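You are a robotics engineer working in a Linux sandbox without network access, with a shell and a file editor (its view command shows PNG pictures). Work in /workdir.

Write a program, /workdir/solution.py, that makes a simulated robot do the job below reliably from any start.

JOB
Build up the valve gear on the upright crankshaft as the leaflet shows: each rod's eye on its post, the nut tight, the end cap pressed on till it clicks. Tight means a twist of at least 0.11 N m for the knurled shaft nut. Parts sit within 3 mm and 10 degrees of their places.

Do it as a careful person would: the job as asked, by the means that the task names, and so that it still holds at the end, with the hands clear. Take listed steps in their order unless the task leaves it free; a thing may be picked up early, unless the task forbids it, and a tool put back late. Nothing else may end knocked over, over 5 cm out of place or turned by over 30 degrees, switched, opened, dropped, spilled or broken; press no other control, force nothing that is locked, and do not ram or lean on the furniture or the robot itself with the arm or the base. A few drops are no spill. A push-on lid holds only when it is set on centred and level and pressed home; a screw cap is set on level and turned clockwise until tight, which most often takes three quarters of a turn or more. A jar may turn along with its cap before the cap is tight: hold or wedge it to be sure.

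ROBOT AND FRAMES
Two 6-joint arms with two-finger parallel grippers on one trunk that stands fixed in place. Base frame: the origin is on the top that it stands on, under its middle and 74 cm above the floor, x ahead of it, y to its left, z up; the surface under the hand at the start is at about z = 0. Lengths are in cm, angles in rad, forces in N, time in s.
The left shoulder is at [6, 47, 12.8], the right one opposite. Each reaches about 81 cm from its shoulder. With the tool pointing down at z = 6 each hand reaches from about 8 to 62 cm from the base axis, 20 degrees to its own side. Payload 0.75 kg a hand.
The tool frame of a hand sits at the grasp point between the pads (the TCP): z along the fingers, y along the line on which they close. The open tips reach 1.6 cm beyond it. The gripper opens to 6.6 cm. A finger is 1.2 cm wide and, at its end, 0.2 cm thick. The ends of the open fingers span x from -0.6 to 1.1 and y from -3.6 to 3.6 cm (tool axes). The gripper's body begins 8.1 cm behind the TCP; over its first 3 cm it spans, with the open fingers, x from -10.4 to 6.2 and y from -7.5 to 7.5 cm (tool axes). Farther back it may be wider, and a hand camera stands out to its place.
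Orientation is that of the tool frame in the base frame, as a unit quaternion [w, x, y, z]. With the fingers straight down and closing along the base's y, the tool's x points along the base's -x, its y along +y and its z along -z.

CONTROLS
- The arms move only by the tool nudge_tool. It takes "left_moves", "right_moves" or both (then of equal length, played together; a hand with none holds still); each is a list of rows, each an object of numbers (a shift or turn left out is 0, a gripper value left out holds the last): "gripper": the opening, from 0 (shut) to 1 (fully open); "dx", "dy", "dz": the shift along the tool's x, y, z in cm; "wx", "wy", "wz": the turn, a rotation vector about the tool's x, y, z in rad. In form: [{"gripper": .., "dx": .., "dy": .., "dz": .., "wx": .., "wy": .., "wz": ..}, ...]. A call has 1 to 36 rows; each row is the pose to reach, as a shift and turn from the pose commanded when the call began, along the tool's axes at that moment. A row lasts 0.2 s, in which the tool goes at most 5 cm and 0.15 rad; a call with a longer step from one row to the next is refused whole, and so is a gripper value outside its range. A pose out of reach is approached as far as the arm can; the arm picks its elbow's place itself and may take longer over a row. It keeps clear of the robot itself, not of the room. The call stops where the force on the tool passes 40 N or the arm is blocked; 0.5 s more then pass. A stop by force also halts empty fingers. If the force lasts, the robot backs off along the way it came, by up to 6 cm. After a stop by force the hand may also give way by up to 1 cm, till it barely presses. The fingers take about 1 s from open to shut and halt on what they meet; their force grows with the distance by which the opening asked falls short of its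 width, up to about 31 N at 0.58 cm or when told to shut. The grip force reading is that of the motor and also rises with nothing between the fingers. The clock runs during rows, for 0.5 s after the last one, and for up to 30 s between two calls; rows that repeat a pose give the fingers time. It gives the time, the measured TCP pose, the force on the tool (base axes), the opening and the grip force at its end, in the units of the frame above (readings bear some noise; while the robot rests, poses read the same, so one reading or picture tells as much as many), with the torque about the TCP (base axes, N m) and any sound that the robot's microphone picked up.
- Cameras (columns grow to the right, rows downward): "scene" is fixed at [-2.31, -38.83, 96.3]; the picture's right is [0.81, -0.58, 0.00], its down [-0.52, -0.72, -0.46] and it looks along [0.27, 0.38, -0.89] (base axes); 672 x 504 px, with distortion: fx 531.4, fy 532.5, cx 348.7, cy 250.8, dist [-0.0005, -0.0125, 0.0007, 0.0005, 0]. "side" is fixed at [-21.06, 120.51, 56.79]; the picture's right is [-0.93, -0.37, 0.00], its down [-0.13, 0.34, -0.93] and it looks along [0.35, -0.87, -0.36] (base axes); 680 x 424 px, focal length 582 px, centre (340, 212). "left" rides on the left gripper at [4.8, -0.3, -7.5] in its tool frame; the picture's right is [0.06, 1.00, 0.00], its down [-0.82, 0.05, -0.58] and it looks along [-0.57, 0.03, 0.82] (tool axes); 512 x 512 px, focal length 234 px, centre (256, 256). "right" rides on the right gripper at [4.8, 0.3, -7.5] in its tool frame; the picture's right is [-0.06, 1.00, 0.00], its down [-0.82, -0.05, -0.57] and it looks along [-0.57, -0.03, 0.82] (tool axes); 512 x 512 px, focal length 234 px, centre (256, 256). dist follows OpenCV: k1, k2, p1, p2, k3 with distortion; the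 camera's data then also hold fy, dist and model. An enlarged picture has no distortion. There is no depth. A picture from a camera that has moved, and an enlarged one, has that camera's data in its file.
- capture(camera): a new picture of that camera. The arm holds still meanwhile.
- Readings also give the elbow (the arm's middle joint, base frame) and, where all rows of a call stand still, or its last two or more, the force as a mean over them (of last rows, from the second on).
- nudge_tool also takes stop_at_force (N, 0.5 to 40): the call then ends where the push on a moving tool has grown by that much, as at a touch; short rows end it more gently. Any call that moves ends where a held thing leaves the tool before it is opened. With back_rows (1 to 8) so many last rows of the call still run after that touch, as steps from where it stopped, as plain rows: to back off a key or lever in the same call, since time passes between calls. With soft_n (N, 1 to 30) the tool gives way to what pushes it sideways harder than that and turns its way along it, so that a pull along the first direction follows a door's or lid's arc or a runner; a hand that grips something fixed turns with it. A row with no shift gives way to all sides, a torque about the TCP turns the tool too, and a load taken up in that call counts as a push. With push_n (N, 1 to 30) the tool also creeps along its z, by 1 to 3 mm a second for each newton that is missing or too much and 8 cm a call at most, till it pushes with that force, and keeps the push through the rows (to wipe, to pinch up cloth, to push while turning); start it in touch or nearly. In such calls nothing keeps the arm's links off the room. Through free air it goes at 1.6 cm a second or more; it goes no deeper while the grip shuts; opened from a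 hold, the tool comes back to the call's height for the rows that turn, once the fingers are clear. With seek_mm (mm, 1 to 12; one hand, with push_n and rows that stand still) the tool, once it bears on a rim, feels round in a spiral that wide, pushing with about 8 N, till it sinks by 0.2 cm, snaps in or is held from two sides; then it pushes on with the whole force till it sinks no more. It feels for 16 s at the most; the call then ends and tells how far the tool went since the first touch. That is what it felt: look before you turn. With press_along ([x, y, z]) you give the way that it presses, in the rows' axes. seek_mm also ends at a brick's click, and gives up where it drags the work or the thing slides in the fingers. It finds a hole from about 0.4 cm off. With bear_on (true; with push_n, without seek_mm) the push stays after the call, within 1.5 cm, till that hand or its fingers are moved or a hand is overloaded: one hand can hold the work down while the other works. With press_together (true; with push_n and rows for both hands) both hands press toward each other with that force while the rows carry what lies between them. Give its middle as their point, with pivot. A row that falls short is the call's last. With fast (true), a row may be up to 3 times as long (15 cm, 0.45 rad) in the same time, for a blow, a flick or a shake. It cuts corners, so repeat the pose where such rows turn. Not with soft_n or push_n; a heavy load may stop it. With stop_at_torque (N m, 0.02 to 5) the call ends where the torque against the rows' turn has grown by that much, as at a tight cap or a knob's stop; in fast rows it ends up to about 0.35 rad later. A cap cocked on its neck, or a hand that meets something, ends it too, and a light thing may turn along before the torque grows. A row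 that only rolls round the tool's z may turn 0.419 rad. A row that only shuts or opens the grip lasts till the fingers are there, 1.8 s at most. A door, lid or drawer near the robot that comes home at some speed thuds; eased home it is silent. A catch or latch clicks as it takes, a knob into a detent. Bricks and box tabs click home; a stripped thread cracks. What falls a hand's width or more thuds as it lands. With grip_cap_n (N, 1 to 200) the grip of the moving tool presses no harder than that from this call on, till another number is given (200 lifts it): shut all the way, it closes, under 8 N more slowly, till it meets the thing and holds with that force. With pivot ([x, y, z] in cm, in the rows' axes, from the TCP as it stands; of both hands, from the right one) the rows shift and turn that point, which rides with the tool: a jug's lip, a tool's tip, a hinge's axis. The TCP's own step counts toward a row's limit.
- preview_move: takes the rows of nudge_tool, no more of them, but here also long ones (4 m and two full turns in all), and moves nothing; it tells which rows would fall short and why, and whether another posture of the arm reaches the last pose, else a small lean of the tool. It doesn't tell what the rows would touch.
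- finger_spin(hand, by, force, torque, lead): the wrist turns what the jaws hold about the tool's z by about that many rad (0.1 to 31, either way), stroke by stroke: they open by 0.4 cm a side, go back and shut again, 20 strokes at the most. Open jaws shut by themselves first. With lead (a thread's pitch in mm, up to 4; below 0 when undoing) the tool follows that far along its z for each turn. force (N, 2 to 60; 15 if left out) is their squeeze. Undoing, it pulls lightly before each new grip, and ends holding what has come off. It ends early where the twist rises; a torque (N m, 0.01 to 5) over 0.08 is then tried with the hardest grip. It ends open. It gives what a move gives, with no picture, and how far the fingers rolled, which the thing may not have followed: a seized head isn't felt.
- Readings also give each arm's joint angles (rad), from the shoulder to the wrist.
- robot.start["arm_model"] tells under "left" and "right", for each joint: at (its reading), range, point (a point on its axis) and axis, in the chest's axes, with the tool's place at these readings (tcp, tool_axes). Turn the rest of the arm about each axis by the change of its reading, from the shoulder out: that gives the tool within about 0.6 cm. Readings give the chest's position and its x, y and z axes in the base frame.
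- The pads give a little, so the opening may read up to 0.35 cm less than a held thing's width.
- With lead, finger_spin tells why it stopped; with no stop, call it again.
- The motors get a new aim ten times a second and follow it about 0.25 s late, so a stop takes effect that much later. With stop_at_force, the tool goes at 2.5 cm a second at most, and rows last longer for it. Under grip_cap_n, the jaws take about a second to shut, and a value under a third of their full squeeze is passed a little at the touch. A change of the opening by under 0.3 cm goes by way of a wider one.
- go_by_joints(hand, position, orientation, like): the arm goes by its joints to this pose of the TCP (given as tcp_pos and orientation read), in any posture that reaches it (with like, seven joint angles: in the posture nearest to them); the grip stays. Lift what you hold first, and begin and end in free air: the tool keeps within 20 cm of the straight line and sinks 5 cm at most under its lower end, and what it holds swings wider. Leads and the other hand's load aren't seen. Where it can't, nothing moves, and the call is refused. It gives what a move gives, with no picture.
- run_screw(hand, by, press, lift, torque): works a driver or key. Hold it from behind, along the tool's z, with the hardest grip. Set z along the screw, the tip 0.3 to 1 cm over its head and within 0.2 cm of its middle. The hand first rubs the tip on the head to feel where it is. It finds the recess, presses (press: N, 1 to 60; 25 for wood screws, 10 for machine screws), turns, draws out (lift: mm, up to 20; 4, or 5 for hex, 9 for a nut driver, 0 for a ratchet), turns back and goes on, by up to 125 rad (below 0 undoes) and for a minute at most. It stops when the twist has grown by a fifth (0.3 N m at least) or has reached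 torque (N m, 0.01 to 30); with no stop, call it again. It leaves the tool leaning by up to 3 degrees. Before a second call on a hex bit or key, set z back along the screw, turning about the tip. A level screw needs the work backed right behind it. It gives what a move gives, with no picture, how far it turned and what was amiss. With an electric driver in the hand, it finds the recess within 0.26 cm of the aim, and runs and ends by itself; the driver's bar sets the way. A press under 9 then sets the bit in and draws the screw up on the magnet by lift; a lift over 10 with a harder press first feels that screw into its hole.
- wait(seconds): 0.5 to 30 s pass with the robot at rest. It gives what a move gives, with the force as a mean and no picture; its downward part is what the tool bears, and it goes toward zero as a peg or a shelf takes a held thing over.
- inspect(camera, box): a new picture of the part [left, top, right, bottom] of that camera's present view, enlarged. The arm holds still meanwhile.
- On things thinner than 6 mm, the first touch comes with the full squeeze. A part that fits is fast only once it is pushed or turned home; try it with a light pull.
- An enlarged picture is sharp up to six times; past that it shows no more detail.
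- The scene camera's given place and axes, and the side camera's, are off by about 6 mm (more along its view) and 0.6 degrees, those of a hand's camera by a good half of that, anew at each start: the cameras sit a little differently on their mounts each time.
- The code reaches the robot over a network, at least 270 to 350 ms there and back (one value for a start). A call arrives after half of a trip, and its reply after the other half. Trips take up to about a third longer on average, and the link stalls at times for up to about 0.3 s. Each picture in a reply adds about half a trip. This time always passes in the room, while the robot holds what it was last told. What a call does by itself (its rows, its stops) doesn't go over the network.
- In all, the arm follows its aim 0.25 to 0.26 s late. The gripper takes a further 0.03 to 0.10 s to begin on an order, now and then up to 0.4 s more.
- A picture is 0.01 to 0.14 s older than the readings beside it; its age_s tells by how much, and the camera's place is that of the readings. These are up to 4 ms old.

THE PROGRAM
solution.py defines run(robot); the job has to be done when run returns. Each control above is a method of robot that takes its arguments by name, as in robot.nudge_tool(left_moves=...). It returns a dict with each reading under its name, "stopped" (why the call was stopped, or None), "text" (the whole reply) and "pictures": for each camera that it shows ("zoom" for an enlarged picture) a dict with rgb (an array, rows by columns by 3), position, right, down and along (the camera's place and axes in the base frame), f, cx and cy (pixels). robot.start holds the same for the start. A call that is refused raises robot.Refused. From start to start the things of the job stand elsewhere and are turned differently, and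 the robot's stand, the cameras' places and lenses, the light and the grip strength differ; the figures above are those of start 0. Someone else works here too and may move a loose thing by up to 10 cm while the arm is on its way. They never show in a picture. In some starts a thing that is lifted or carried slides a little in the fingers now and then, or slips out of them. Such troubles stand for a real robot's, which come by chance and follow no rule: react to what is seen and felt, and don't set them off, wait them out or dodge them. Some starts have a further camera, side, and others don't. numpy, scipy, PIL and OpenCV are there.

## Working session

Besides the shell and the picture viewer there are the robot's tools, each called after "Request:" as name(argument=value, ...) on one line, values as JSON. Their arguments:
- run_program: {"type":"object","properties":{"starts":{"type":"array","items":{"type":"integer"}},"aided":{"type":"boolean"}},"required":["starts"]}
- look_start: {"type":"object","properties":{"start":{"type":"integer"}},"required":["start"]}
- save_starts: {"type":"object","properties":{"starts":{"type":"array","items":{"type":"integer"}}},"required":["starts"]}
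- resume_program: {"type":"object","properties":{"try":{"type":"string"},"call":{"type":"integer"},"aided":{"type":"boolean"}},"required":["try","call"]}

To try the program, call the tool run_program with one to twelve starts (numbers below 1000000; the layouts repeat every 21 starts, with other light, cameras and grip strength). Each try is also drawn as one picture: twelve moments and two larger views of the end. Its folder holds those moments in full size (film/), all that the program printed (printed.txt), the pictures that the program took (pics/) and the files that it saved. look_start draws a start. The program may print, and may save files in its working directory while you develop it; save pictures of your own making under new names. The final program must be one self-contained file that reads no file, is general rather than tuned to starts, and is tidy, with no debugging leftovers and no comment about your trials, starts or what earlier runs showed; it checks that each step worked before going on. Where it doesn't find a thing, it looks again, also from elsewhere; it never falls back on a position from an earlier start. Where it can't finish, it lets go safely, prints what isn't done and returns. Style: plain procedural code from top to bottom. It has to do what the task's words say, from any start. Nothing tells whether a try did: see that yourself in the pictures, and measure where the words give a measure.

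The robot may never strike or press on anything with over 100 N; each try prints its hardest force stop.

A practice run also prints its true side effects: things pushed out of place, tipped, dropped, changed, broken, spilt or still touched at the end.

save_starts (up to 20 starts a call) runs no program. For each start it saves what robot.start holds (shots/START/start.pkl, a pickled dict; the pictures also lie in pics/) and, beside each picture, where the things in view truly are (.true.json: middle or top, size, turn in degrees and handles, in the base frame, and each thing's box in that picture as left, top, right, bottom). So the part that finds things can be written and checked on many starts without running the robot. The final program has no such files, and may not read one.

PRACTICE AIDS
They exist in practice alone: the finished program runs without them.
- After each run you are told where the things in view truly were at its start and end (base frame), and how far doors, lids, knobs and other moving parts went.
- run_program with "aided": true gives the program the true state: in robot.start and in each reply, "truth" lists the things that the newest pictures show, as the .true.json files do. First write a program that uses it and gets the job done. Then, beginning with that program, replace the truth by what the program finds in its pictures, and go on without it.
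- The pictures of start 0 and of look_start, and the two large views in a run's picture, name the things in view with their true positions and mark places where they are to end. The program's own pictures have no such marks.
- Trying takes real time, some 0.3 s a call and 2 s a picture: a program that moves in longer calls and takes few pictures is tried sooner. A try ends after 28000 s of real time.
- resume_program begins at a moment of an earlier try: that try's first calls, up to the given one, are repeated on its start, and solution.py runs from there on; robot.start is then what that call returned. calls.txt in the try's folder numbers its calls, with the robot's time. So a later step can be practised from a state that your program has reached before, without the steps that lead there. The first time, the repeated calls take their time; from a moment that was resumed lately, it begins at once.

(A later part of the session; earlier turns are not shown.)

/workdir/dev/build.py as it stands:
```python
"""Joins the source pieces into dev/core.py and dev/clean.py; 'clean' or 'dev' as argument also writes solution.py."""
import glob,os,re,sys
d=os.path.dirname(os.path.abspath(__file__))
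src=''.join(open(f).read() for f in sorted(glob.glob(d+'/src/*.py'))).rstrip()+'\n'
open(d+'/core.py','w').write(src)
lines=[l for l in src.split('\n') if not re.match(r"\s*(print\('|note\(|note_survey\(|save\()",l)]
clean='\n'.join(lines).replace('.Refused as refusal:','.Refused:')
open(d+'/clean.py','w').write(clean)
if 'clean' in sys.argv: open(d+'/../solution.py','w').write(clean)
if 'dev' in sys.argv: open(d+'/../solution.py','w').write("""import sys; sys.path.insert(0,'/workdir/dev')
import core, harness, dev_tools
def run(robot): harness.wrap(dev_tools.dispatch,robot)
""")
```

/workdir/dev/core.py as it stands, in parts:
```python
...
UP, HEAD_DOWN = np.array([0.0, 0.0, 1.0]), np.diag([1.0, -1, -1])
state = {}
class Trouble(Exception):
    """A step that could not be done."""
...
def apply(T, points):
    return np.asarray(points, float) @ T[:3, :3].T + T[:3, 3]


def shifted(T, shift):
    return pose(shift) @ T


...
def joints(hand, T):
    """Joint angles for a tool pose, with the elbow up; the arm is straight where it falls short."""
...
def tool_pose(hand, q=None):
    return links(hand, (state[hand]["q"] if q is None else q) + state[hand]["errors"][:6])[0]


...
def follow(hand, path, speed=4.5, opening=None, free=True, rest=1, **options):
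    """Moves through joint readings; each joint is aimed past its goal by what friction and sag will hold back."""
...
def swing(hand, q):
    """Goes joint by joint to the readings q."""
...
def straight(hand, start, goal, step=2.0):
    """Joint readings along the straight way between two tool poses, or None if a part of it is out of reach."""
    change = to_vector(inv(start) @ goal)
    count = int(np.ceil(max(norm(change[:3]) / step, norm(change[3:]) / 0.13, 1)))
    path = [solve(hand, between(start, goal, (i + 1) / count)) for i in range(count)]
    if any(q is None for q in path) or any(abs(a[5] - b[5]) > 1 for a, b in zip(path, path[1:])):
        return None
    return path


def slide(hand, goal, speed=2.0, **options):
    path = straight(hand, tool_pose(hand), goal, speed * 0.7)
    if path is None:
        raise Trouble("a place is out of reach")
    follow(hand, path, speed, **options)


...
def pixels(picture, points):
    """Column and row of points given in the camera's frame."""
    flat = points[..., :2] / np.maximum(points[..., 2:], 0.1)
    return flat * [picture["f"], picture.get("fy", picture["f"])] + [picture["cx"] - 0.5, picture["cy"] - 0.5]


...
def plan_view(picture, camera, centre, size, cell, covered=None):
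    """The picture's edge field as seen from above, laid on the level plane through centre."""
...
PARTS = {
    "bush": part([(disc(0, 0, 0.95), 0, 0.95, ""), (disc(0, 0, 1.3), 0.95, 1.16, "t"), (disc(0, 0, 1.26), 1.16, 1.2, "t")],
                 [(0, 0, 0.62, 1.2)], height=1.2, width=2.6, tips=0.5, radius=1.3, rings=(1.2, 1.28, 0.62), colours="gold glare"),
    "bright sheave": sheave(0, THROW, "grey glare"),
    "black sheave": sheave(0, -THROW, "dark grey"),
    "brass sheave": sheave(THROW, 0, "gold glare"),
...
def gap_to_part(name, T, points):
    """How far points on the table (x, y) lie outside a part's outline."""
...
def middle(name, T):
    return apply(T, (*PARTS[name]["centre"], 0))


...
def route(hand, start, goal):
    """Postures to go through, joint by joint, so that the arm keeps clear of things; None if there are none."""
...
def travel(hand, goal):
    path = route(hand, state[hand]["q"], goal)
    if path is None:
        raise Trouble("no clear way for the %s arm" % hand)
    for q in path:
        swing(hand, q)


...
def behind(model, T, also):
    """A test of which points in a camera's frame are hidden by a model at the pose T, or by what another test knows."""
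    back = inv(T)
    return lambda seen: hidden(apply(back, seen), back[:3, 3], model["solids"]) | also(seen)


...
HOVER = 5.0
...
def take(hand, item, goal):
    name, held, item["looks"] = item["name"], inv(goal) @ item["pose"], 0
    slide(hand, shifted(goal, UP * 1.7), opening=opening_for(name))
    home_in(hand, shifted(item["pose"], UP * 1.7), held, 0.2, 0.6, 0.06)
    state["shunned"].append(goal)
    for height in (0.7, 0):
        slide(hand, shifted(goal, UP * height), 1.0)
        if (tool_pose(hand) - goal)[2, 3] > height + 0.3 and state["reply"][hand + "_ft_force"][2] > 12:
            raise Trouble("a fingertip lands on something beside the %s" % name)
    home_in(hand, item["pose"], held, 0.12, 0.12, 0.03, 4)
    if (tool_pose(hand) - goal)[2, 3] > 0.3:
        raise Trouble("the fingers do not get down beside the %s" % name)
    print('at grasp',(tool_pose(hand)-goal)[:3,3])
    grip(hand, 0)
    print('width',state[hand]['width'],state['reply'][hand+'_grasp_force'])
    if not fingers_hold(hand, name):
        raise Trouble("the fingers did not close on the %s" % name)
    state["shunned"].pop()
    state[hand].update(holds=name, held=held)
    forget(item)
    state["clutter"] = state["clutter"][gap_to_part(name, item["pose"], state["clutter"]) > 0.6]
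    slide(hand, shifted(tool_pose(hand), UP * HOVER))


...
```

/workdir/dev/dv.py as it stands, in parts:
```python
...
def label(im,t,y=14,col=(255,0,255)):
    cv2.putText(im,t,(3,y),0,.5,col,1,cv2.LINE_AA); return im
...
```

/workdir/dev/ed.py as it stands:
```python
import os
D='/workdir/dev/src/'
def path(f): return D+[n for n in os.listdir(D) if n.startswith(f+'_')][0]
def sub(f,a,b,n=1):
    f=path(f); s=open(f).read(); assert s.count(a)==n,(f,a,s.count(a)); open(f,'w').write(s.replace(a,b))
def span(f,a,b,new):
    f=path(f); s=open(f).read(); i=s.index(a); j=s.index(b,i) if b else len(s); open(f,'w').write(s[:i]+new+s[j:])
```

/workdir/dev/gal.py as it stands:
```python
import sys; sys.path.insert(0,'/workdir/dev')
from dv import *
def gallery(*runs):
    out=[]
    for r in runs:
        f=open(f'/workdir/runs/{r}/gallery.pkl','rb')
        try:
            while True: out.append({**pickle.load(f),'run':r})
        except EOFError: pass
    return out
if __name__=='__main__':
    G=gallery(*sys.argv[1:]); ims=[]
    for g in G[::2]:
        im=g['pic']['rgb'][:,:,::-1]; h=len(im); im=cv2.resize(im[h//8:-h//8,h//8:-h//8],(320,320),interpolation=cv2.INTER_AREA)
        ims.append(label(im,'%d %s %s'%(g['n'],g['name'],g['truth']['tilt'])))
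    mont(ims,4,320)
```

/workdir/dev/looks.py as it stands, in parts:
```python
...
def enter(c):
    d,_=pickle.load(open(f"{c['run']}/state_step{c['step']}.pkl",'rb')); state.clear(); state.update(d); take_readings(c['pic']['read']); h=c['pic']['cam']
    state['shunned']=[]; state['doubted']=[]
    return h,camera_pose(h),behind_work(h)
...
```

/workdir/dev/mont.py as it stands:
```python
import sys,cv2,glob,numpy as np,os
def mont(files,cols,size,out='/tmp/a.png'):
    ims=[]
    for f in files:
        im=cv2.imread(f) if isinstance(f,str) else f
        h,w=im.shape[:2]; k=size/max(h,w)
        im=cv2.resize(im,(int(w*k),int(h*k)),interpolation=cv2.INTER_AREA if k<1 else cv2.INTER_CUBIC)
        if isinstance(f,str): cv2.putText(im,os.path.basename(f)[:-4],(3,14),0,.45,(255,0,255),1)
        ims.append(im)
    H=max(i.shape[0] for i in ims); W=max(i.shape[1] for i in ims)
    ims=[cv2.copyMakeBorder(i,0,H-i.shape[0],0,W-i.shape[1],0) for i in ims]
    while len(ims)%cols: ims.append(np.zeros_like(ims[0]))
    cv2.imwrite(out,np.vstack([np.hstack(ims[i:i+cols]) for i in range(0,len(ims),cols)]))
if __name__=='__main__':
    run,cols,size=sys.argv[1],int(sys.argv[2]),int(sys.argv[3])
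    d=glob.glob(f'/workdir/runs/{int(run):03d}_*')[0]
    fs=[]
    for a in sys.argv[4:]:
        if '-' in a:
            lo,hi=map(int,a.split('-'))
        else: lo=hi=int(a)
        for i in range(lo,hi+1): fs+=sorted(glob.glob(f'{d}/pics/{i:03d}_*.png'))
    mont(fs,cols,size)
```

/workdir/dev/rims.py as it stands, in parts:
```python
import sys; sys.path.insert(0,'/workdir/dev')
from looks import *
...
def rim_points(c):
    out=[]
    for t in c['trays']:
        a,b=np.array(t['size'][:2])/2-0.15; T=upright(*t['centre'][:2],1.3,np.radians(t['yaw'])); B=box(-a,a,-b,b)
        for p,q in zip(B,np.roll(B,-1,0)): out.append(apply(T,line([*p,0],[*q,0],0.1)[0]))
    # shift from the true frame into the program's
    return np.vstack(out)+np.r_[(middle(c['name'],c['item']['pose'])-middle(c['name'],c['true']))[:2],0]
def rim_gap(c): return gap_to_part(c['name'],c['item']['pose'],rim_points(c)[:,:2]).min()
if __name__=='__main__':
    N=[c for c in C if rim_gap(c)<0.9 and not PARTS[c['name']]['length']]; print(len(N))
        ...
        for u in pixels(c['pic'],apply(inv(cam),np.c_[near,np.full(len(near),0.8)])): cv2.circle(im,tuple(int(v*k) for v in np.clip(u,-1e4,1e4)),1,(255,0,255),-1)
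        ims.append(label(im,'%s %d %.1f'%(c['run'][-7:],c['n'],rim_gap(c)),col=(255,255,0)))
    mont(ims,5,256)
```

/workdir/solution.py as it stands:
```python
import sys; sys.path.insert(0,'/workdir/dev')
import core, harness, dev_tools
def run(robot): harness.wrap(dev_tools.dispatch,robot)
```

```bash
cd /workdir; cp -r dev/src dev/src_018; grep -E "LOST|TROUBLE" runs/01[246]_start*/out.txt runs/020_start*/out.txt | cut -c1-230; cat dev/dv.py; python3 - <<'E'
import pickle,numpy as np,sys
sys.path.insert(0,'dev')
from rims import *
print(sorted({tuple(np.round(t['size'],1)) for c in C for t in c['trays']}))
g=np.array([rim_gap(c) for c in C]); print(np.percentile(g,[0,2,5,10,25,50]))
E
```

```text
runs/012_start0/out.txt:[78] TROUBLE the bush jams on the way down | time: 134.2 left_tcp_pos: [29.04, 8.61, 12.51] left_orientation: [0.029, 0.502, 0.864, 0.003] left_ft_force: [1.2, -0.8, 2.9] left_torque: [0.13, 0.13, -0.03] le
runs/012_start0/out.txt:    print('TROUBLE',e,'|',state['reply']['text'][:200].replace('\n',' ')); recover()
runs/012_start10/out.txt:[80] TROUBLE no clear way for the right arm | time: 129.3 left_tcp_pos: [40.67, 36.89, 25.35] left_orientation: [0.021, -0.022, 1.0, -0.003] left_ft_force: [7.3, -2.5, 2.7] left_torque: [-0.01, -0.13, 0.0]
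runs/012_start10/out.txt:[80] TROUBLE no clear way for the right arm | time: 129.3 left_tcp_pos: [40.67, 36.89, 25.35] left_orientation: [0.021, -0.022, 1.0, -0.003] left_ft_force: [7.3, -2.5, 2.7] left_torque: [-0.01, -0.13, 0.0]
runs/012_start10/out.txt:[80] TROUBLE no clear way for the right arm | time: 129.3 left_tcp_pos: [40.67, 36.89, 25.35] left_orientation: [0.021, -0.022, 1.0, -0.003] left_ft_force: [7.3, -2.5, 2.7] left_torque: [-0.01, -0.13, 0.0]
runs/012_start10/out.txt:[80] TROUBLE no clear way for the right arm | time: 129.3 left_tcp_pos: [40.67, 36.89, 25.35] left_orientation: [0.021, -0.022, 1.0, -0.003] left_ft_force: [7.3, -2.5, 2.7] left_torque: [-0.01, -0.13, 0.0]
runs/012_start12/out.txt:[210] TROUBLE the collar is not where it was seen | time: 337.4 left_tcp_pos: [39.35, 37.26, 25.39] left_orientation: [-0.014, -0.039, 0.999, -0.007] left_ft_force: [6.7, -2.3, 2.7] left_torque: [0.1, 0.14
runs/012_start12/out.txt:[214] TROUBLE no clear way for the left arm | time: 344.7 left_tcp_pos: [39.32, 37.26, 25.41] left_orientation: [-0.013, -0.039, 0.999, -0.007] left_ft_force: [4.6, -1.6, 1.5] left_mean force: [5.33, -1.7,
runs/012_start12/out.txt:[214] TROUBLE no clear way for the left arm | time: 344.7 left_tcp_pos: [39.32, 37.26, 25.41] left_orientation: [-0.013, -0.039, 0.999, -0.007] left_ft_force: [4.6, -1.6, 1.5] left_mean force: [5.33, -1.7,
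runs/012_start12/out.txt:[214] TROUBLE no clear way for the left arm | time: 344.7 left_tcp_pos: [39.32, 37.26, 25.41] left_orientation: [-0.013, -0.039, 0.999, -0.007] left_ft_force: [4.6, -1.6, 1.5] left_mean force: [5.33, -1.7,
runs/012_start14/out.txt:[182] TROUBLE the black sheave jams on the way down | time: 284.4 left_tcp_pos: [28.79, -0.53, 13.0] left_orientation: [-0.036, -0.661, 0.75, 0.003] left_ft_force: [3.1, -3.8, 5.2] left_torque: [0.1, 0.15,
runs/012_start14/out.txt:    print('TROUBLE',e,'|',state['reply']['text'][:200].replace('\n',' ')); recover()
runs/012_start18/out.txt:[439] TROUBLE no clear way for the left arm | time: 699.9 left_tcp_pos: [39.3, 37.49, 25.43] left_orientation: [-0.011, -0.003, 1.0, 0.006] left_ft_force: [2.9, -0.5, -0.1] left_torque: [0.07, -0.01, -0.01
runs/012_start18/out.txt:[439] TROUBLE no clear way for the left arm | time: 699.9 left_tcp_pos: [39.3, 37.49, 25.43] left_orientation: [-0.011, -0.003, 1.0, 0.006] left_ft_force: [2.9, -0.5, -0.1] left_torque: [0.07, -0.01, -0.01
runs/012_start18/out.txt:[439] TROUBLE no clear way for the left arm | time: 699.9 left_tcp_pos: [39.3, 37.49, 25.43] left_orientation: [-0.011, -0.003, 1.0, 0.006] left_ft_force: [2.9, -0.5, -0.1] left_torque: [0.07, -0.01, -0.01
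runs/012_start18/out.txt:[439] TROUBLE no clear way for the left arm | time: 699.9 left_tcp_pos: [39.3, 37.49, 25.43] left_orientation: [-0.011, -0.003, 1.0, 0.006] left_ft_force: [2.9, -0.5, -0.1] left_torque: [0.07, -0.01, -0.01
runs/012_start4/out.txt:[80] TROUBLE the bush jams on the way down | time: 136.1 left_tcp_pos: [28.63, -1.58, 12.36] left_orientation: [0.015, 0.529, 0.848, -0.013] left_ft_force: [-2.3, 4.7, 5.6] left_mean force: [-1.8, 4.12, 5.2
runs/012_start4/out.txt:    print('TROUBLE',e,'|',state['reply']['text'][:200].replace('\n',' ')); recover()
runs/016_start1/out.txt:[369] TROUBLE there is no way to take the flywheel
runs/016_start1/out.txt:[383] TROUBLE there is no way to take the flywheel
runs/016_start1/out.txt:[397] TROUBLE there is no way to take the flywheel
runs/016_start2/out.txt:[211] TROUBLE the fingers did not close on the collar
runs/016_start2/out.txt:[222] TROUBLE the fingers did not close on the collar
runs/016_start2/out.txt:[230] TROUBLE the fingers did not close on the collar
runs/016_start2/out.txt:[347] TROUBLE the fingers did not close on the collar
runs/016_start2/out.txt:[356] TROUBLE the fingers did not close on the collar
runs/016_start2/out.txt:[365] TROUBLE the fingers did not close on the collar
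runs/016_start2/out.txt:[373] TROUBLE the fingers did not close on the collar
runs/016_start2/out.txt:[432] TROUBLE the left arm was stopped: stopped (left hand): the held thing left the tool; the commanded pose is now the measured one
runs/016_start2/out.txt:[434] LOST flywheel [13.967  6.029 23.394] 0.0 [([12.1, 1.8, 0.7], -102.0, 0)]
runs/016_start2/out.txt:[469] TROUBLE the fingers did not close on the coupling
runs/016_start2/out.txt:[478] TROUBLE the fingers did not close on the coupling
runs/016_start3/out.txt:[200] TROUBLE the right arm was stopped: stopped in row 3 (right hand): the force on the tool passed its limit at 40 N (the readings are from after the stop); the commanded pose is now the measured one
runs/016_start3/out.txt:[218] TROUBLE there is no way to take the brass sheave
runs/016_start3/out.txt:[430] TROUBLE the right arm was stopped: stopped (right hand): the force on the tool passed its limit at 40 N (the readings are from after the stop); the commanded pose is now the measured one
runs/016_start3/out.txt:[432] LOST nut [ 26.043 -17.229   6.268] 0.0 [([43.8, -5.5, 1.5], 74.0, 90)]
runs/016_start3/out.txt:[511] TROUBLE the nut is not found
runs/016_start3/out.txt:[579] TROUBLE the nut is not found
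runs/016_start3/out.txt:[646] TROUBLE the nut is not found
runs/016_start3/out.txt:[713] TROUBLE the nut is not found
runs/016_start3/out.txt:[780] TROUBLE the nut is not found
runs/016_start3/out.txt:[847] TROUBLE the nut is not found
runs/016_start3/out.txt:[914] TROUBLE the nut is not found
runs/016_start3/out.txt:[981] TROUBLE the nut is not found
runs/016_start3/out.txt:[1048] TROUBLE the nut is not found
runs/016_start5/out.txt:[66] TROUBLE the fingers did not close on the bush
runs/016_start5/out.txt:[72] TROUBLE the bush is not where it was seen
runs/016_start5/out.txt:[216] TROUBLE there is no way to take the collar
runs/016_start5/out.txt:[231] TROUBLE there is no way to take the collar
runs/016_start7/out.txt:[380] TROUBLE the coupling is not where it was seen
runs/016_start8/out.txt:[63] TROUBLE the fingers did not close on the bush
runs/016_start8/out.txt:[69] TROUBLE the bush is not where it was seen
runs/016_start8/out.txt:[87] TROUBLE there is no way to take the bush
runs/016_start8/out.txt:[102] TROUBLE there is no way to take the bush
runs/020_start11/out.txt:[144] TROUBLE the left arm was stopped: stopped (left hand): the held thing left the tool; the commanded pose is now the measured one
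runs/020_start11/out.txt:[146] LOST black sheave [37.037 31.514 24.721] 0.0 [([50.2, 35.1, 1.0], 180.0, 15)]
runs/020_start11/out.txt:[229] TROUBLE the right arm was stopped: stopped (right hand): the held thing left the tool; the commanded pose is now the measured one
runs/020_start11/out.txt:[232] LOST collar [ 12.96  -23.546   5.205] 0.0 [([13.9, -23.5, 0.6], -131.0, 0), ([30.0, -9.1, 1.0], -136.0, 0)]
runs/020_start11/out.txt:[243] TROUBLE the right arm was stopped: stopped (right hand): the held thing left the tool; the commanded pose is now the measured one
runs/020_start11/out.txt:[245] LOST collar [23.573 -7.533 13.86 ] 0.0 [([13.9, -23.5, 0.6], -131.0, 0), ([27.2, -7.9, 1.0], -51.0, 0)]
runs/020_start11/out.txt:[520] TROUBLE the left arm was stopped: stopped (left hand): the held thing left the tool; the commanded pose is now the measured one
runs/020_start11/out.txt:[522] LOST nut [9.831 9.818 5.698] 0.0 [([10.6, 10.0, 0.6], 133.0, 0)]
runs/020_start12/out.txt:[66] TROUBLE the left arm was stopped: stopped (left hand): the held thing left the tool; the commanded pose is now the measured one
runs/020_start12/out.txt:[68] LOST bush [41.24  18.91   5.075] 0.0 [([42.4, 19.8, 0.6], 163.0, 0)]
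runs/020_start12/out.txt:[230] TROUBLE the left arm was stopped: stopped (left hand): the held thing left the tool; the commanded pose is now the measured one
runs/020_start12/out.txt:[232] LOST collar [14.042  3.756  5.386] 0.0 [([13.4, 4.0, 0.6], -176.0, 0), ([11.0, -2.2, 0.6], -112.0, 0)]
runs/020_start13/out.txt:[436] TROUBLE the fingers do not get down beside the nut
runs/020_start15/out.txt:[65] TROUBLE the fingers did not close on the bush
runs/020_start15/out.txt:[73] TROUBLE the bush is not where it was seen
runs/020_start15/out.txt:[575] TROUBLE the fingers do not get down beside the cap
runs/020_start15/out.txt:[582] TROUBLE a fingertip lands on something beside the cap
runs/020_start15/out.txt:[592] TROUBLE a fingertip lands on something beside the cap
runs/020_start16/out.txt:[279] TROUBLE the left arm was stopped: stopped (left hand): the force on the tool passed its limit at 40 N (the readings are from after the stop); the commanded pose is now the measured one
runs/020_start16/out.txt:[371] TROUBLE the fingers did not close on the flywheel
runs/020_start16/out.txt:[387] TROUBLE the fingers did not close on the flywheel
runs/020_start17/out.txt:[545] TROUBLE the fingers did not close on the cap
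runs/020_start17/out.txt:[551] TROUBLE the cap is not where it was seen
runs/020_start19/out.txt:[177] TROUBLE a place is out of reach
runs/020_start6/out.txt:[290] TROUBLE the collar is not where it was seen
runs/020_start6/out.txt:[373] TROUBLE the left arm was stopped: stopped (left hand): the force on the tool passed its limit at 40 N (the readings are from after the stop); the commanded pose is now the measured one
runs/020_start9/out.txt:[353] TROUBLE the left arm was stopped: stopped (left hand): the force on the tool passed its limit at 40 N (the readings are from after the stop); the commanded pose is now the measured one
runs/020_start9/out.txt:[547] TROUBLE the flywheel does not go on
runs/020_start9/out.txt:[555] TROUBLE something lies where the flywheel was to go
runs/020_start9/out.txt:[562] TROUBLE something lies where the flywheel was to go
runs/020_start9/out.txt:[607] TROUBLE the flywheel jams on the way down
runs/020_start9/out.txt:[621] TROUBLE the flywheel is not where it was seen
runs/020_start9/out.txt:[702] TROUBLE the flywheel is not found
"""Development drawing helpers."""
from core import *
import pickle,json,glob,time,os,sys
from mont import mont
np.set_printoptions(precision=3,suppress=True,linewidth=200)
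def draw(pic,model,T,step=0.1,covered=None,k=1,im=None,col=None):
    im=cv2.resize(pic['rgb'][:,:,::-1],None,fx=k,fy=k,interpolation=cv2.INTER_CUBIC).copy() if im is None else im
    c=crossings(pic,model,T,3,step,0.7,covered)
    if c is not None:
        P,u,n,off,g=c; o,w=nearest_edge(off,g,np.zeros(len(P)),0.8)
        for a,ww in zip(u,w): cv2.circle(im,tuple(int(v) for v in (((a+.5)*k-.5)*16)),14,col or ((0,255,0) if ww>.5 else (255,0,255)),-1,cv2.LINE_AA,4)
    return im
def label(im,t,y=14,col=(255,0,255)):
    cv2.putText(im,t,(3,y),0,.5,col,1,cv2.LINE_AA); return im
def shot(n):
    r=pickle.load(open(f'/workdir/shots/{n}/start.pkl','rb')); th={}
    for f in glob.glob(f'/workdir/shots/{n}/pics/*.true.json'):
        for t in json.load(open(f))['things']: th[(t['name'],tuple(t['centre']))]=t
    return r,list(th.values())
class Fake:
    def __init__(s,r): s.start=r
from scipy.spatial import cKDTree
def all_edges(model,eye,step):
    pieces=[p for s in model['solids'] for p in outline(*s,eye,step)]
    for m in model['marks']: pieces.append(ring(*m[:4],step,*m[4:]) if np.ndim(m[0])==0 else line(*m,step))
    return np.vstack([p for p,_ in pieces])
def ba(views,make,par,free,sigs,step=0.06,psd=0.3):
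    """views: dicts with pics, T, T0, prior, covered."""
    par=dict(par); K=len(free)
    for sig in sigs:
        H=np.eye(K)/psd**2; b=np.zeros(K); keep=[]; allw=[]
        for v in views:
            mk=v.get('make',make); model=mk(par); pert=[mk({**par,k:par[k]+1e-6}) for k in free]
            T=v['T']; eye=inv(T)[:3,3]; P0=all_edges(model,eye,step); tree=cKDTree(P0)
            disp=[all_edges(m,eye,step) for m in pert]; disp=np.array([(d-P0)/1e-6 if len(d)==len(P0) else 0*P0 for d in disp])
            W=1/np.square(v['prior']); A=np.diag(W); B=np.zeros((6,K)); a=-W*to_vector(inv(v['T0'])@T); ws=[]
            for p in v['pics']:
                c=crossings(p,model,T,int(max(3,sig*2.5)),step,0.7,v.get('covered'))
                if c is None: continue
                P,u,n,off,g=c; idx=tree.query(P)[1]; C=apply(T,P); o,w=nearest_edge(off,g,np.zeros(len(P)),sig); allw.append(w); ws.append(w)
                q=np.c_[n,-(n*C[:,:2]).sum(1)/C[:,2]]*(p['f']/C[:,2:])@T[:3,:3]
                J=np.c_[q,np.cross(P,q)]; Jp=np.einsum('knd,nd->nk',disp[:,idx],q); k=w/(2*sig)**2
                A+=J.T@(J*k[:,None]); B+=J.T@(Jp*k[:,None]); a+=J.T@(k*o); H+=Jp.T@(Jp*k[:,None]); b+=Jp.T@(k*o)
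            v['score']=np.concatenate(ws).mean() if ws else 0
            Ai=inv(A); H-=B.T@Ai@B; b-=B.T@Ai@a; keep.append((Ai,B,a))
        d=np.linalg.solve(H,b)
        for k,x in zip(free,d): par[k]+=x
        for v,(Ai,B,a) in zip(views,keep): v['T']=v['T']@to_pose(Ai@(a-B@d))
    sd=np.sqrt(np.diag(inv(H)))
    print('score %.3f'%np.concatenate(allw).mean(),' '.join(f'{k}={par[k]:.3f}({s:.3f})' for k,s in zip(free,sd)))
    return par
[(np.float64(24.0), np.float64(23.0), np.float64(1.3))]
[-0.446  0.15   0.2    0.3    2.505  5.335]
```

```bash
cd /workdir; python3 - <<'E'
import sys; sys.path.insert(0,'dev')
from ed import *
sub('e','''    path = route(hand, state[hand]["q"], goal)
    if path is None:
        raise Trouble("no clear way for the %s arm" % hand)
    for q in path:
        swing(hand, q)
''','''    """Goes by a clear way to the joint readings goal; more gently with a part in the fingers or the arm stretched out."""
    path = route(hand, state[hand]["q"], goal)
    if path is None:
        raise Trouble("no clear way for the %s arm" % hand)
    for q in path:
        if state[hand]["holds"] or min(q[2], state[hand]["q"][2]) < 1.0:
            follow(hand, [q], 3.0)
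        else:
            swing(hand, q)
''')
sub('b','''    """Joint readings along the straight way between two tool poses, or None if a part of it is out of reach."""''','''    """Joint readings along the straight way between two tool poses, or None if that way is out of reach."""''')
sub('b','''    if any(q is None for q in path) or any(abs(a[5] - b[5]) > 1 for a, b in zip(path, path[1:])):
        return None
    return path
''','''    if path[-1] is None or sum(q is None for q in path) > 2:
        return None
    path = [q for q in path if q is not None]
    return None if any(abs(a[5] - b[5]) > 1 for a, b in zip([joints(hand, start)] + path, path)) else path
''')
sub('h','''    state["clutter"] = state["clutter"][gap_to_part(name, item["pose"], state["clutter"]) > 0.6]
    slide(hand, shifted(tool_pose(hand), UP * HOVER))
''','''    state["clutter"] = state["clutter"][gap_to_part(name, item["pose"], state["clutter"]) > 0.6]
    slide(hand, shifted(goal, UP * HOVER))
''')
E
python3 dev/build.py
cat > /tmp/r2.py <<'E'
import sys; sys.path.insert(0,'/workdir/dev')
from rims import *
RIM=1.3
def straight_edges(picture,camera,covered,centre,thr=0.5,need=2.2):
    size,cell=260,0.05
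    field=plan_view(picture,camera,np.r_[centre[:2],RIM],size,cell,covered)
    rows,columns=np.nonzero(abs(field)>0.15)
    at=(columns-size//2+1j*(rows-size//2))*cell; value=field[rows,columns]
    out=[]
    votes=[]
    A=np.radians(np.arange(0,180,1.0))
    for a in A:
        agree=(value*np.exp(-2j*a)).real>0.95*abs(value)
        offset=np.rint((at*np.exp(-1j*a)).real/cell).astype(int)+size
        votes.append(np.bincount(offset[agree],abs(value[agree]),2*size))
    votes=np.array(votes)*cell
    sharp=votes-ndimage.uniform_filter1d(votes,9,axis=1)
    lines=[]
    for i,j in zip(*np.nonzero((sharp==ndimage.maximum_filter(sharp,(15,5)))&(sharp>thr))):
        rel=at*np.exp(-1j*A[i]); on=(abs(rel.real-(j-size)*cell)<cell)&((value*np.exp(-2j*A[i])).real>0.95*abs(value))
        lo,hi=np.percentile(rel.imag[on],[3,97])
        p=((j-size)*cell+1j*np.arange(lo,hi,0.1))*np.exp(1j*A[i])
        lines.append((sharp[i,j],np.c_[p.real,p.imag]+centre[:2]))
    return lines
if __name__=='__main__':
    N=[c for c in C if rim_gap(c)<0.9 and not PARTS[c['name']]['length']]
    N=[c for i,c in enumerate(N) if i==0 or norm((c['pic']['read'][c['pic']['cam']+'_orientation']-np.array(N[i-1]['pic']['read'][N[i-1]['pic']['cam']+'_orientation'])))>0.1]
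    print(len(N)); ims=[]
    for c in N[int(sys.argv[2])::max(1,len(N)//20)][-20:]:
        h,cam,cov=enter(c); name,T=c['name'],c['item']['pose']; t0=time.time()
        fat={'solids':[(s+(0,0,0.12) if s.ndim==1 else s,lo,hi+0.05,'') for s,lo,hi,_ in PARTS[name]['solids']]}
        cov2=lambda seen: cov(seen)|behind(fat,inv(cam)@T,cov)(seen*1.3)
        L=straight_edges(c['pic'],cam,cov2,middle(name,T),float(sys.argv[1]))
        im=cv2.resize(c['pic']['rgb'][:,:,::-1],(256,256),interpolation=cv2.INTER_AREA); k=256/len(c['pic']['rgb'])
        for s,P in L:
            U=pixels(c['pic'],apply(inv(cam),np.c_[P,np.full(len(P),RIM)]))*k
            for u in U:
                if 0<u.min() and u.max()<255: cv2.circle(im,(int(u[0]),int(u[1])),1,(255,0,255),-1)
            if len(U): cv2.putText(im,'%.1f'%s,tuple(int(v) for v in np.clip(U[len(U)//2],15,235)),0,.4,(0,255,255),1)
        for u in pixels(c['pic'],apply(inv(cam),rim_points(c)[::3])):
            if 0<u.min() and u.max()*k<255: im[int(u[1]*k),int(u[0]*k)]=(0,255,0)
        ims.append(label(im,'%s %d %.1f'%(c['run'][-7:],c['n'],rim_gap(c)),col=(255,255,0)))
    print(time.time()-t0)
    mont(ims,5,256)
E
python3 /tmp/r2.py 0.5 0
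```

```text
55
0.24103927612304688
```

View /tmp/a.png

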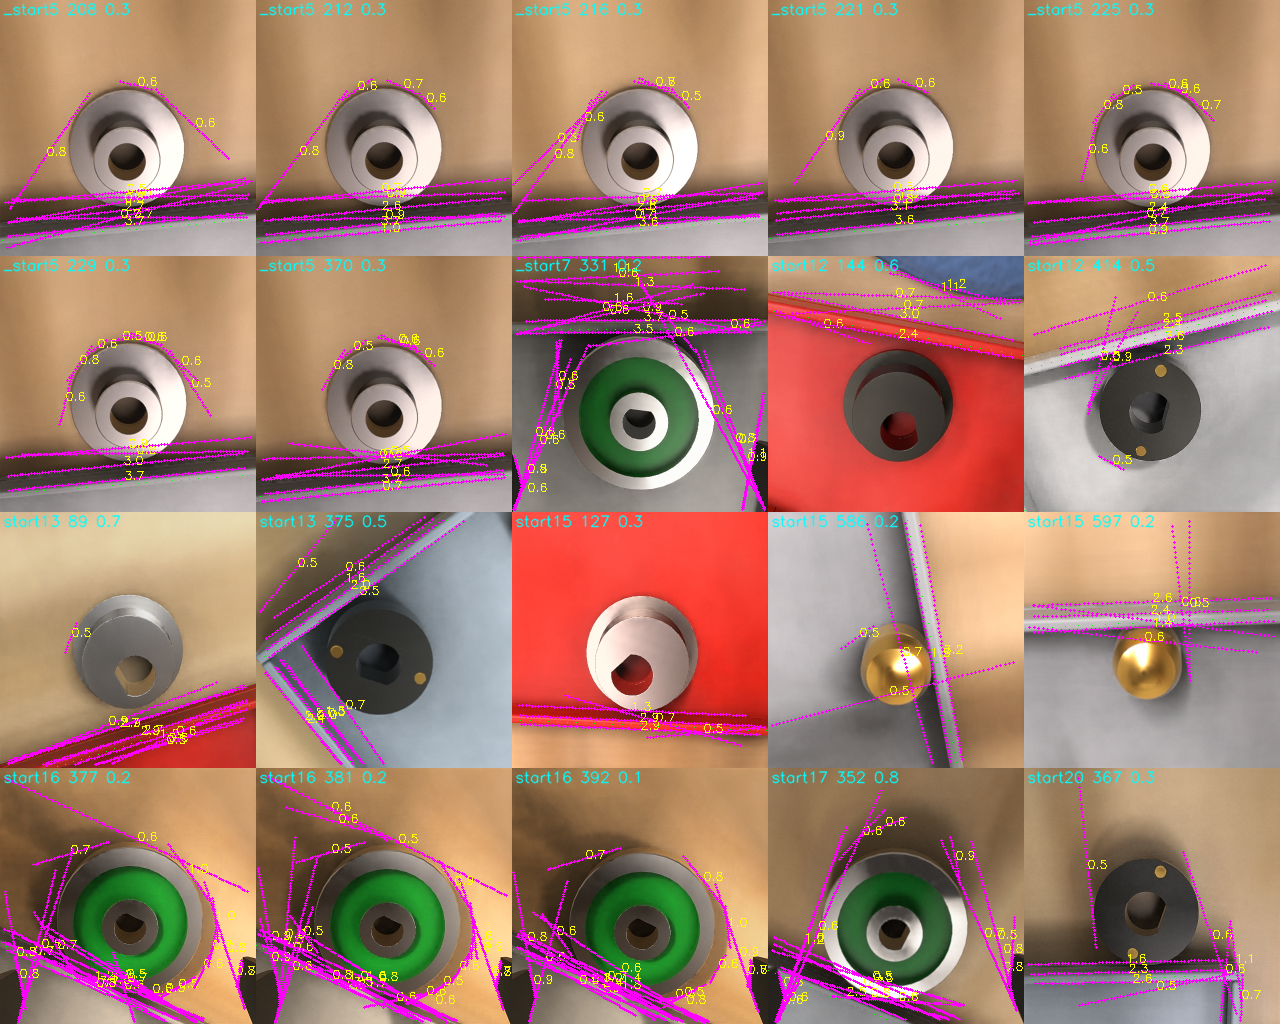

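```bash
cd /workdir; grep -E "FLIP|tip |pitch|TROUBLE" runs/019_start109/out.txt | cut -c1-260; grep -E "DROP" runs/019_start104/out.txt | cut -c1-220; cd dev; python3 gal.py 019_start104 019_start109
```

```text
[65] pitch 0.681638760023334
[73] tip fake 2.39 1.35 5.8 [13.447 12.     6.46 ] [ 0.921  0.675  1.706  0.932  1.789 -2.517]
[78] FLIP bush True [12. 12.  0.] [{'centre': [9.7, 12.2, 0.6], 'size': [2.6, 2.6, 1.2], 'yaw': 128.0, 'tilt': 0, 'foot_top_z': [0.0, 1.2]}]
[92] pitch 0.644217687237691
[101] tip fake 2.44 1.35 5.8 [13.253  4.723  6.46 ] [ 0.938  0.596  1.869  1.351  1.44  -2.445]
[106] FLIP bright sheave True [12.  4.  0.] [{'centre': [13.8, 4.5, 0.6], 'size': [3.5, 3.5, 1.2], 'yaw': -35.0, 'tilt': 180, 'foot_top_z': [0.0, 1.2]}]
[121] pitch 0.644217687237691
[143] FLIP black sheave False [14.3 -1.4  6.6] [{'centre': [14.4, -2.2, 0.6], 'size': [3.5, 3.5, 1.2], 'yaw': -61.0, 'tilt': 0, 'foot_top_z': [0.0, 1.2]}]
[161] pitch 0.6816387600233341
[169] tip fake 2.39 1.35 5.8 [ 15.447 -22.      6.46 ] [ 0.664  0.539  1.971  0.82   1.848 -2.688]
[174] FLIP collar True [ 14. -22.   0.] [{'centre': [11.0, -21.5, 0.6], 'size': [4.0, 4.0, 1.1], 'yaw': 60.0, 'tilt': 0, 'foot_top_z': [0.0, 1.1]}]
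[189] pitch 0.644217687237691
[198] tip fake 2.44 1.35 5.8 [ 8.747 -8.723  6.46 ] [ 1.982  0.426  2.231 -1.408  1.368  2.703]
[203] FLIP brass sheave True [10. -8.  0.] [{'centre': [8.4, -8.1, 0.6], 'size': [3.5, 3.5, 1.2], 'yaw': -160.0, 'tilt': 180, 'foot_top_z': [0.0, 1.2]}]
[223] pitch 0.644217687237691
[234] tip fake 2.44 1.35 5.8 [ 19.253 -12.723   6.46 ] [ 0.632  0.558  1.946  1.245  1.621 -2.511]
[239] FLIP flywheel True [ 18. -12.   0.] [{'centre': [20.4, -13.1, 0.7], 'size': [5.7, 5.7, 1.4], 'yaw': -124.0, 'tilt': 180, 'foot_top_z': [0.0, 1.4]}]
[256] pitch 0.644217687237691
[265] tip fake 2.44 1.35 5.8 [ 16.747 -23.277   6.46 ] [ 1.703  0.458  2.146 -0.733  1.719  2.798]
[270] FLIP coupling True [ 18. -24.   0.] [{'centre': [16.3, -22.8, 0.5], 'size': [3.0, 3.0, 1.0], 'yaw': -178.0, 'tilt': 180, 'foot_top_z': [0.0, 1.0]}]
[286] pitch 0.644217687237691
[294] tip fake 2.44 1.35 5.8 [ 15.253 -10.723   6.46 ] [ 0.745  0.516  2.013  1.341  1.555 -2.515]
[299] FLIP nut True [ 14. -10.   0.] [{'centre': [14.1, -9.1, 1.1], 'size': [2.3, 2.3, 1.2], 'yaw': -128.0, 'tilt': 90, 'foot_top_z': [-0.4, 2.7]}]
[316] pitch 0.5646424733950354
[324] tip fake 0.97 0.97 2.0 [12.554 19.04   3.17 ] [ 1.244  0.867  1.154  1.269  0.729 -1.531]
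[329] FLIP cap True [12. 20.  0.] [{'centre': [12.9, 20.1, 0.8], 'size': [1.6, 1.6, 1.6], 'yaw': -151.0, 'tilt': 90, 'foot_top_z': [-0.3, 1.9]}]
[69] DROP bush [32.5 19.1 20.1] [{'centre': [32.1, 20.5, 0.6], 'size': [2.6, 2.6, 1.2], 'yaw': -14.0, 'tilt': 180, 'foot_top_z': [0.0, 1.2]}]
[91] DROP bright sheave [40.9 37.4 23. ] [{'centre': [40.8, 37.9, 1.1], 'size': [3.5, 3.5, 1.2], 'yaw': 173.0, 'tilt': 0, 'foot_top_z': [0.5, 1.7]}]
[107] DROP bronze rod [29.8 31.9 15.4] [{'centre': [29.2, 31.7, 0.9], 'size': [9.7, 4.8, 0.9], 'yaw': -140.0, 'tilt': 0, 'foot_top_z': [0.4, 1.3]}]
[123] DROP collar [42.1  7.4 22. ] [{'centre': [42.6, 6.0, 0.6], 'size': [4.0, 4.0, 1.1], 'yaw': 83.0, 'tilt': 0, 'foot_top_z': [0.0, 1.1]}]
[147] DROP brass sheave [ 33.  -15.8  17.6] [{'centre': [32.7, -16.1, 1.0], 'size': [3.5, 3.5, 1.2], 'yaw': -164.0, 'tilt': 0, 'foot_top_z': [0.4, 1.6]}]
[176] DROP flywheel [33.8 -1.6 18.9] [{'centre': [33.8, -2.6, 1.4], 'size': [5.7, 5.7, 1.4], 'yaw': -139.0, 'tilt': 15, 'foot_top_z': [-0.3, 3.2]}]
[202] DROP coupling [ 25.6 -19.4  10.8] [{'centre': [25.1, -19.6, 0.9], 'size': [3.0, 3.0, 1.0], 'yaw': -116.0, 'tilt': 0, 'foot_top_z': [0.4, 1.4]}]
[221] DROP nut [ 41.2 -11.8  10.9] [{'centre': [41.0, -11.4, 1.0], 'size': [2.3, 2.3, 1.2], 'yaw': 60.0, 'tilt': 0, 'foot_top_z': [0.4, 1.6]}]
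[242] DROP cap [21.  -1.7 18.9] [{'centre': [10.8, 13.4, 0.8], 'size': [1.6, 1.6, 1.6], 'yaw': -138.0, 'tilt': 90, 'foot_top_z': [-0.3, 1.9]}]
[265] DROP black sheave [19.1  9.7 19.2] [{'centre': [18.0, 10.2, 0.6], 'size': [3.5, 3.5, 1.2], 'yaw': -124.0, 'tilt': 0, 'foot_top_z': [0.0, 1.2]}]
[283] DROP bright sheave [38.  30.7 20.9] [{'centre': [37.3, 31.2, 1.0], 'size': [3.5, 3.5, 1.2], 'yaw': -175.0, 'tilt': 0, 'foot_top_z': [0.4, 1.7]}]
[298] DROP bronze rod [29.6 21.3 19. ] [{'centre': [28.8, 21.4, 1.8], 'size': [9.7, 4.8, 0.9], 'yaw': -139.0, 'tilt': 1, 'foot_top_z': [1.3, 2.4]}]
[326] DROP brass sheave [30.4 -0.5 20.8] [{'centre': [30.1, -0.4, 2.6], 'size': [3.5, 3.5, 1.2], 'yaw': -162.0, 'tilt': 21, 'foot_top_z': [1.2, 4.0]}]
[343] DROP coupling [30.3 -4.6 20.3] [{'centre': [30.1, -4.1, 1.4], 'size': [3.0, 3.0, 1.0], 'yaw': 27.0, 'tilt': 134, 'foot_top_z': [-0.1, 3.0]}]
[371] DROP nut [40.2 -6.8 13.4] [{'centre': [39.7, -4.6, 0.6], 'size': [2.3, 2.3, 1.2], 'yaw': -69.0, 'tilt': 180, 'foot_top_z': [0.0, 1.2]}]
[399] DROP black sheave [18.3  7.3 20. ] [{'centre': [18.6, 6.3, 0.6], 'size': [3.5, 3.5, 1.2], 'yaw': -134.0, 'tilt': 0, 'foot_top_z': [0.0, 1.2]}]
[416] DROP bright sheave [35.7 26.2 21.4] [{'centre': [35.2, 26.6, 1.0], 'size': [3.5, 3.5, 1.2], 'yaw': -174.0, 'tilt': 0, 'foot_top_z': [0.4, 1.6]}]
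[434] DROP black sheave [22.   6.5 22.4] [{'centre': [21.7, 7.2, 0.6], 'size': [3.5, 3.5, 1.2], 'yaw': -100.0, 'tilt': 180, 'foot_top_z': [0.0, 1.2]}]
```

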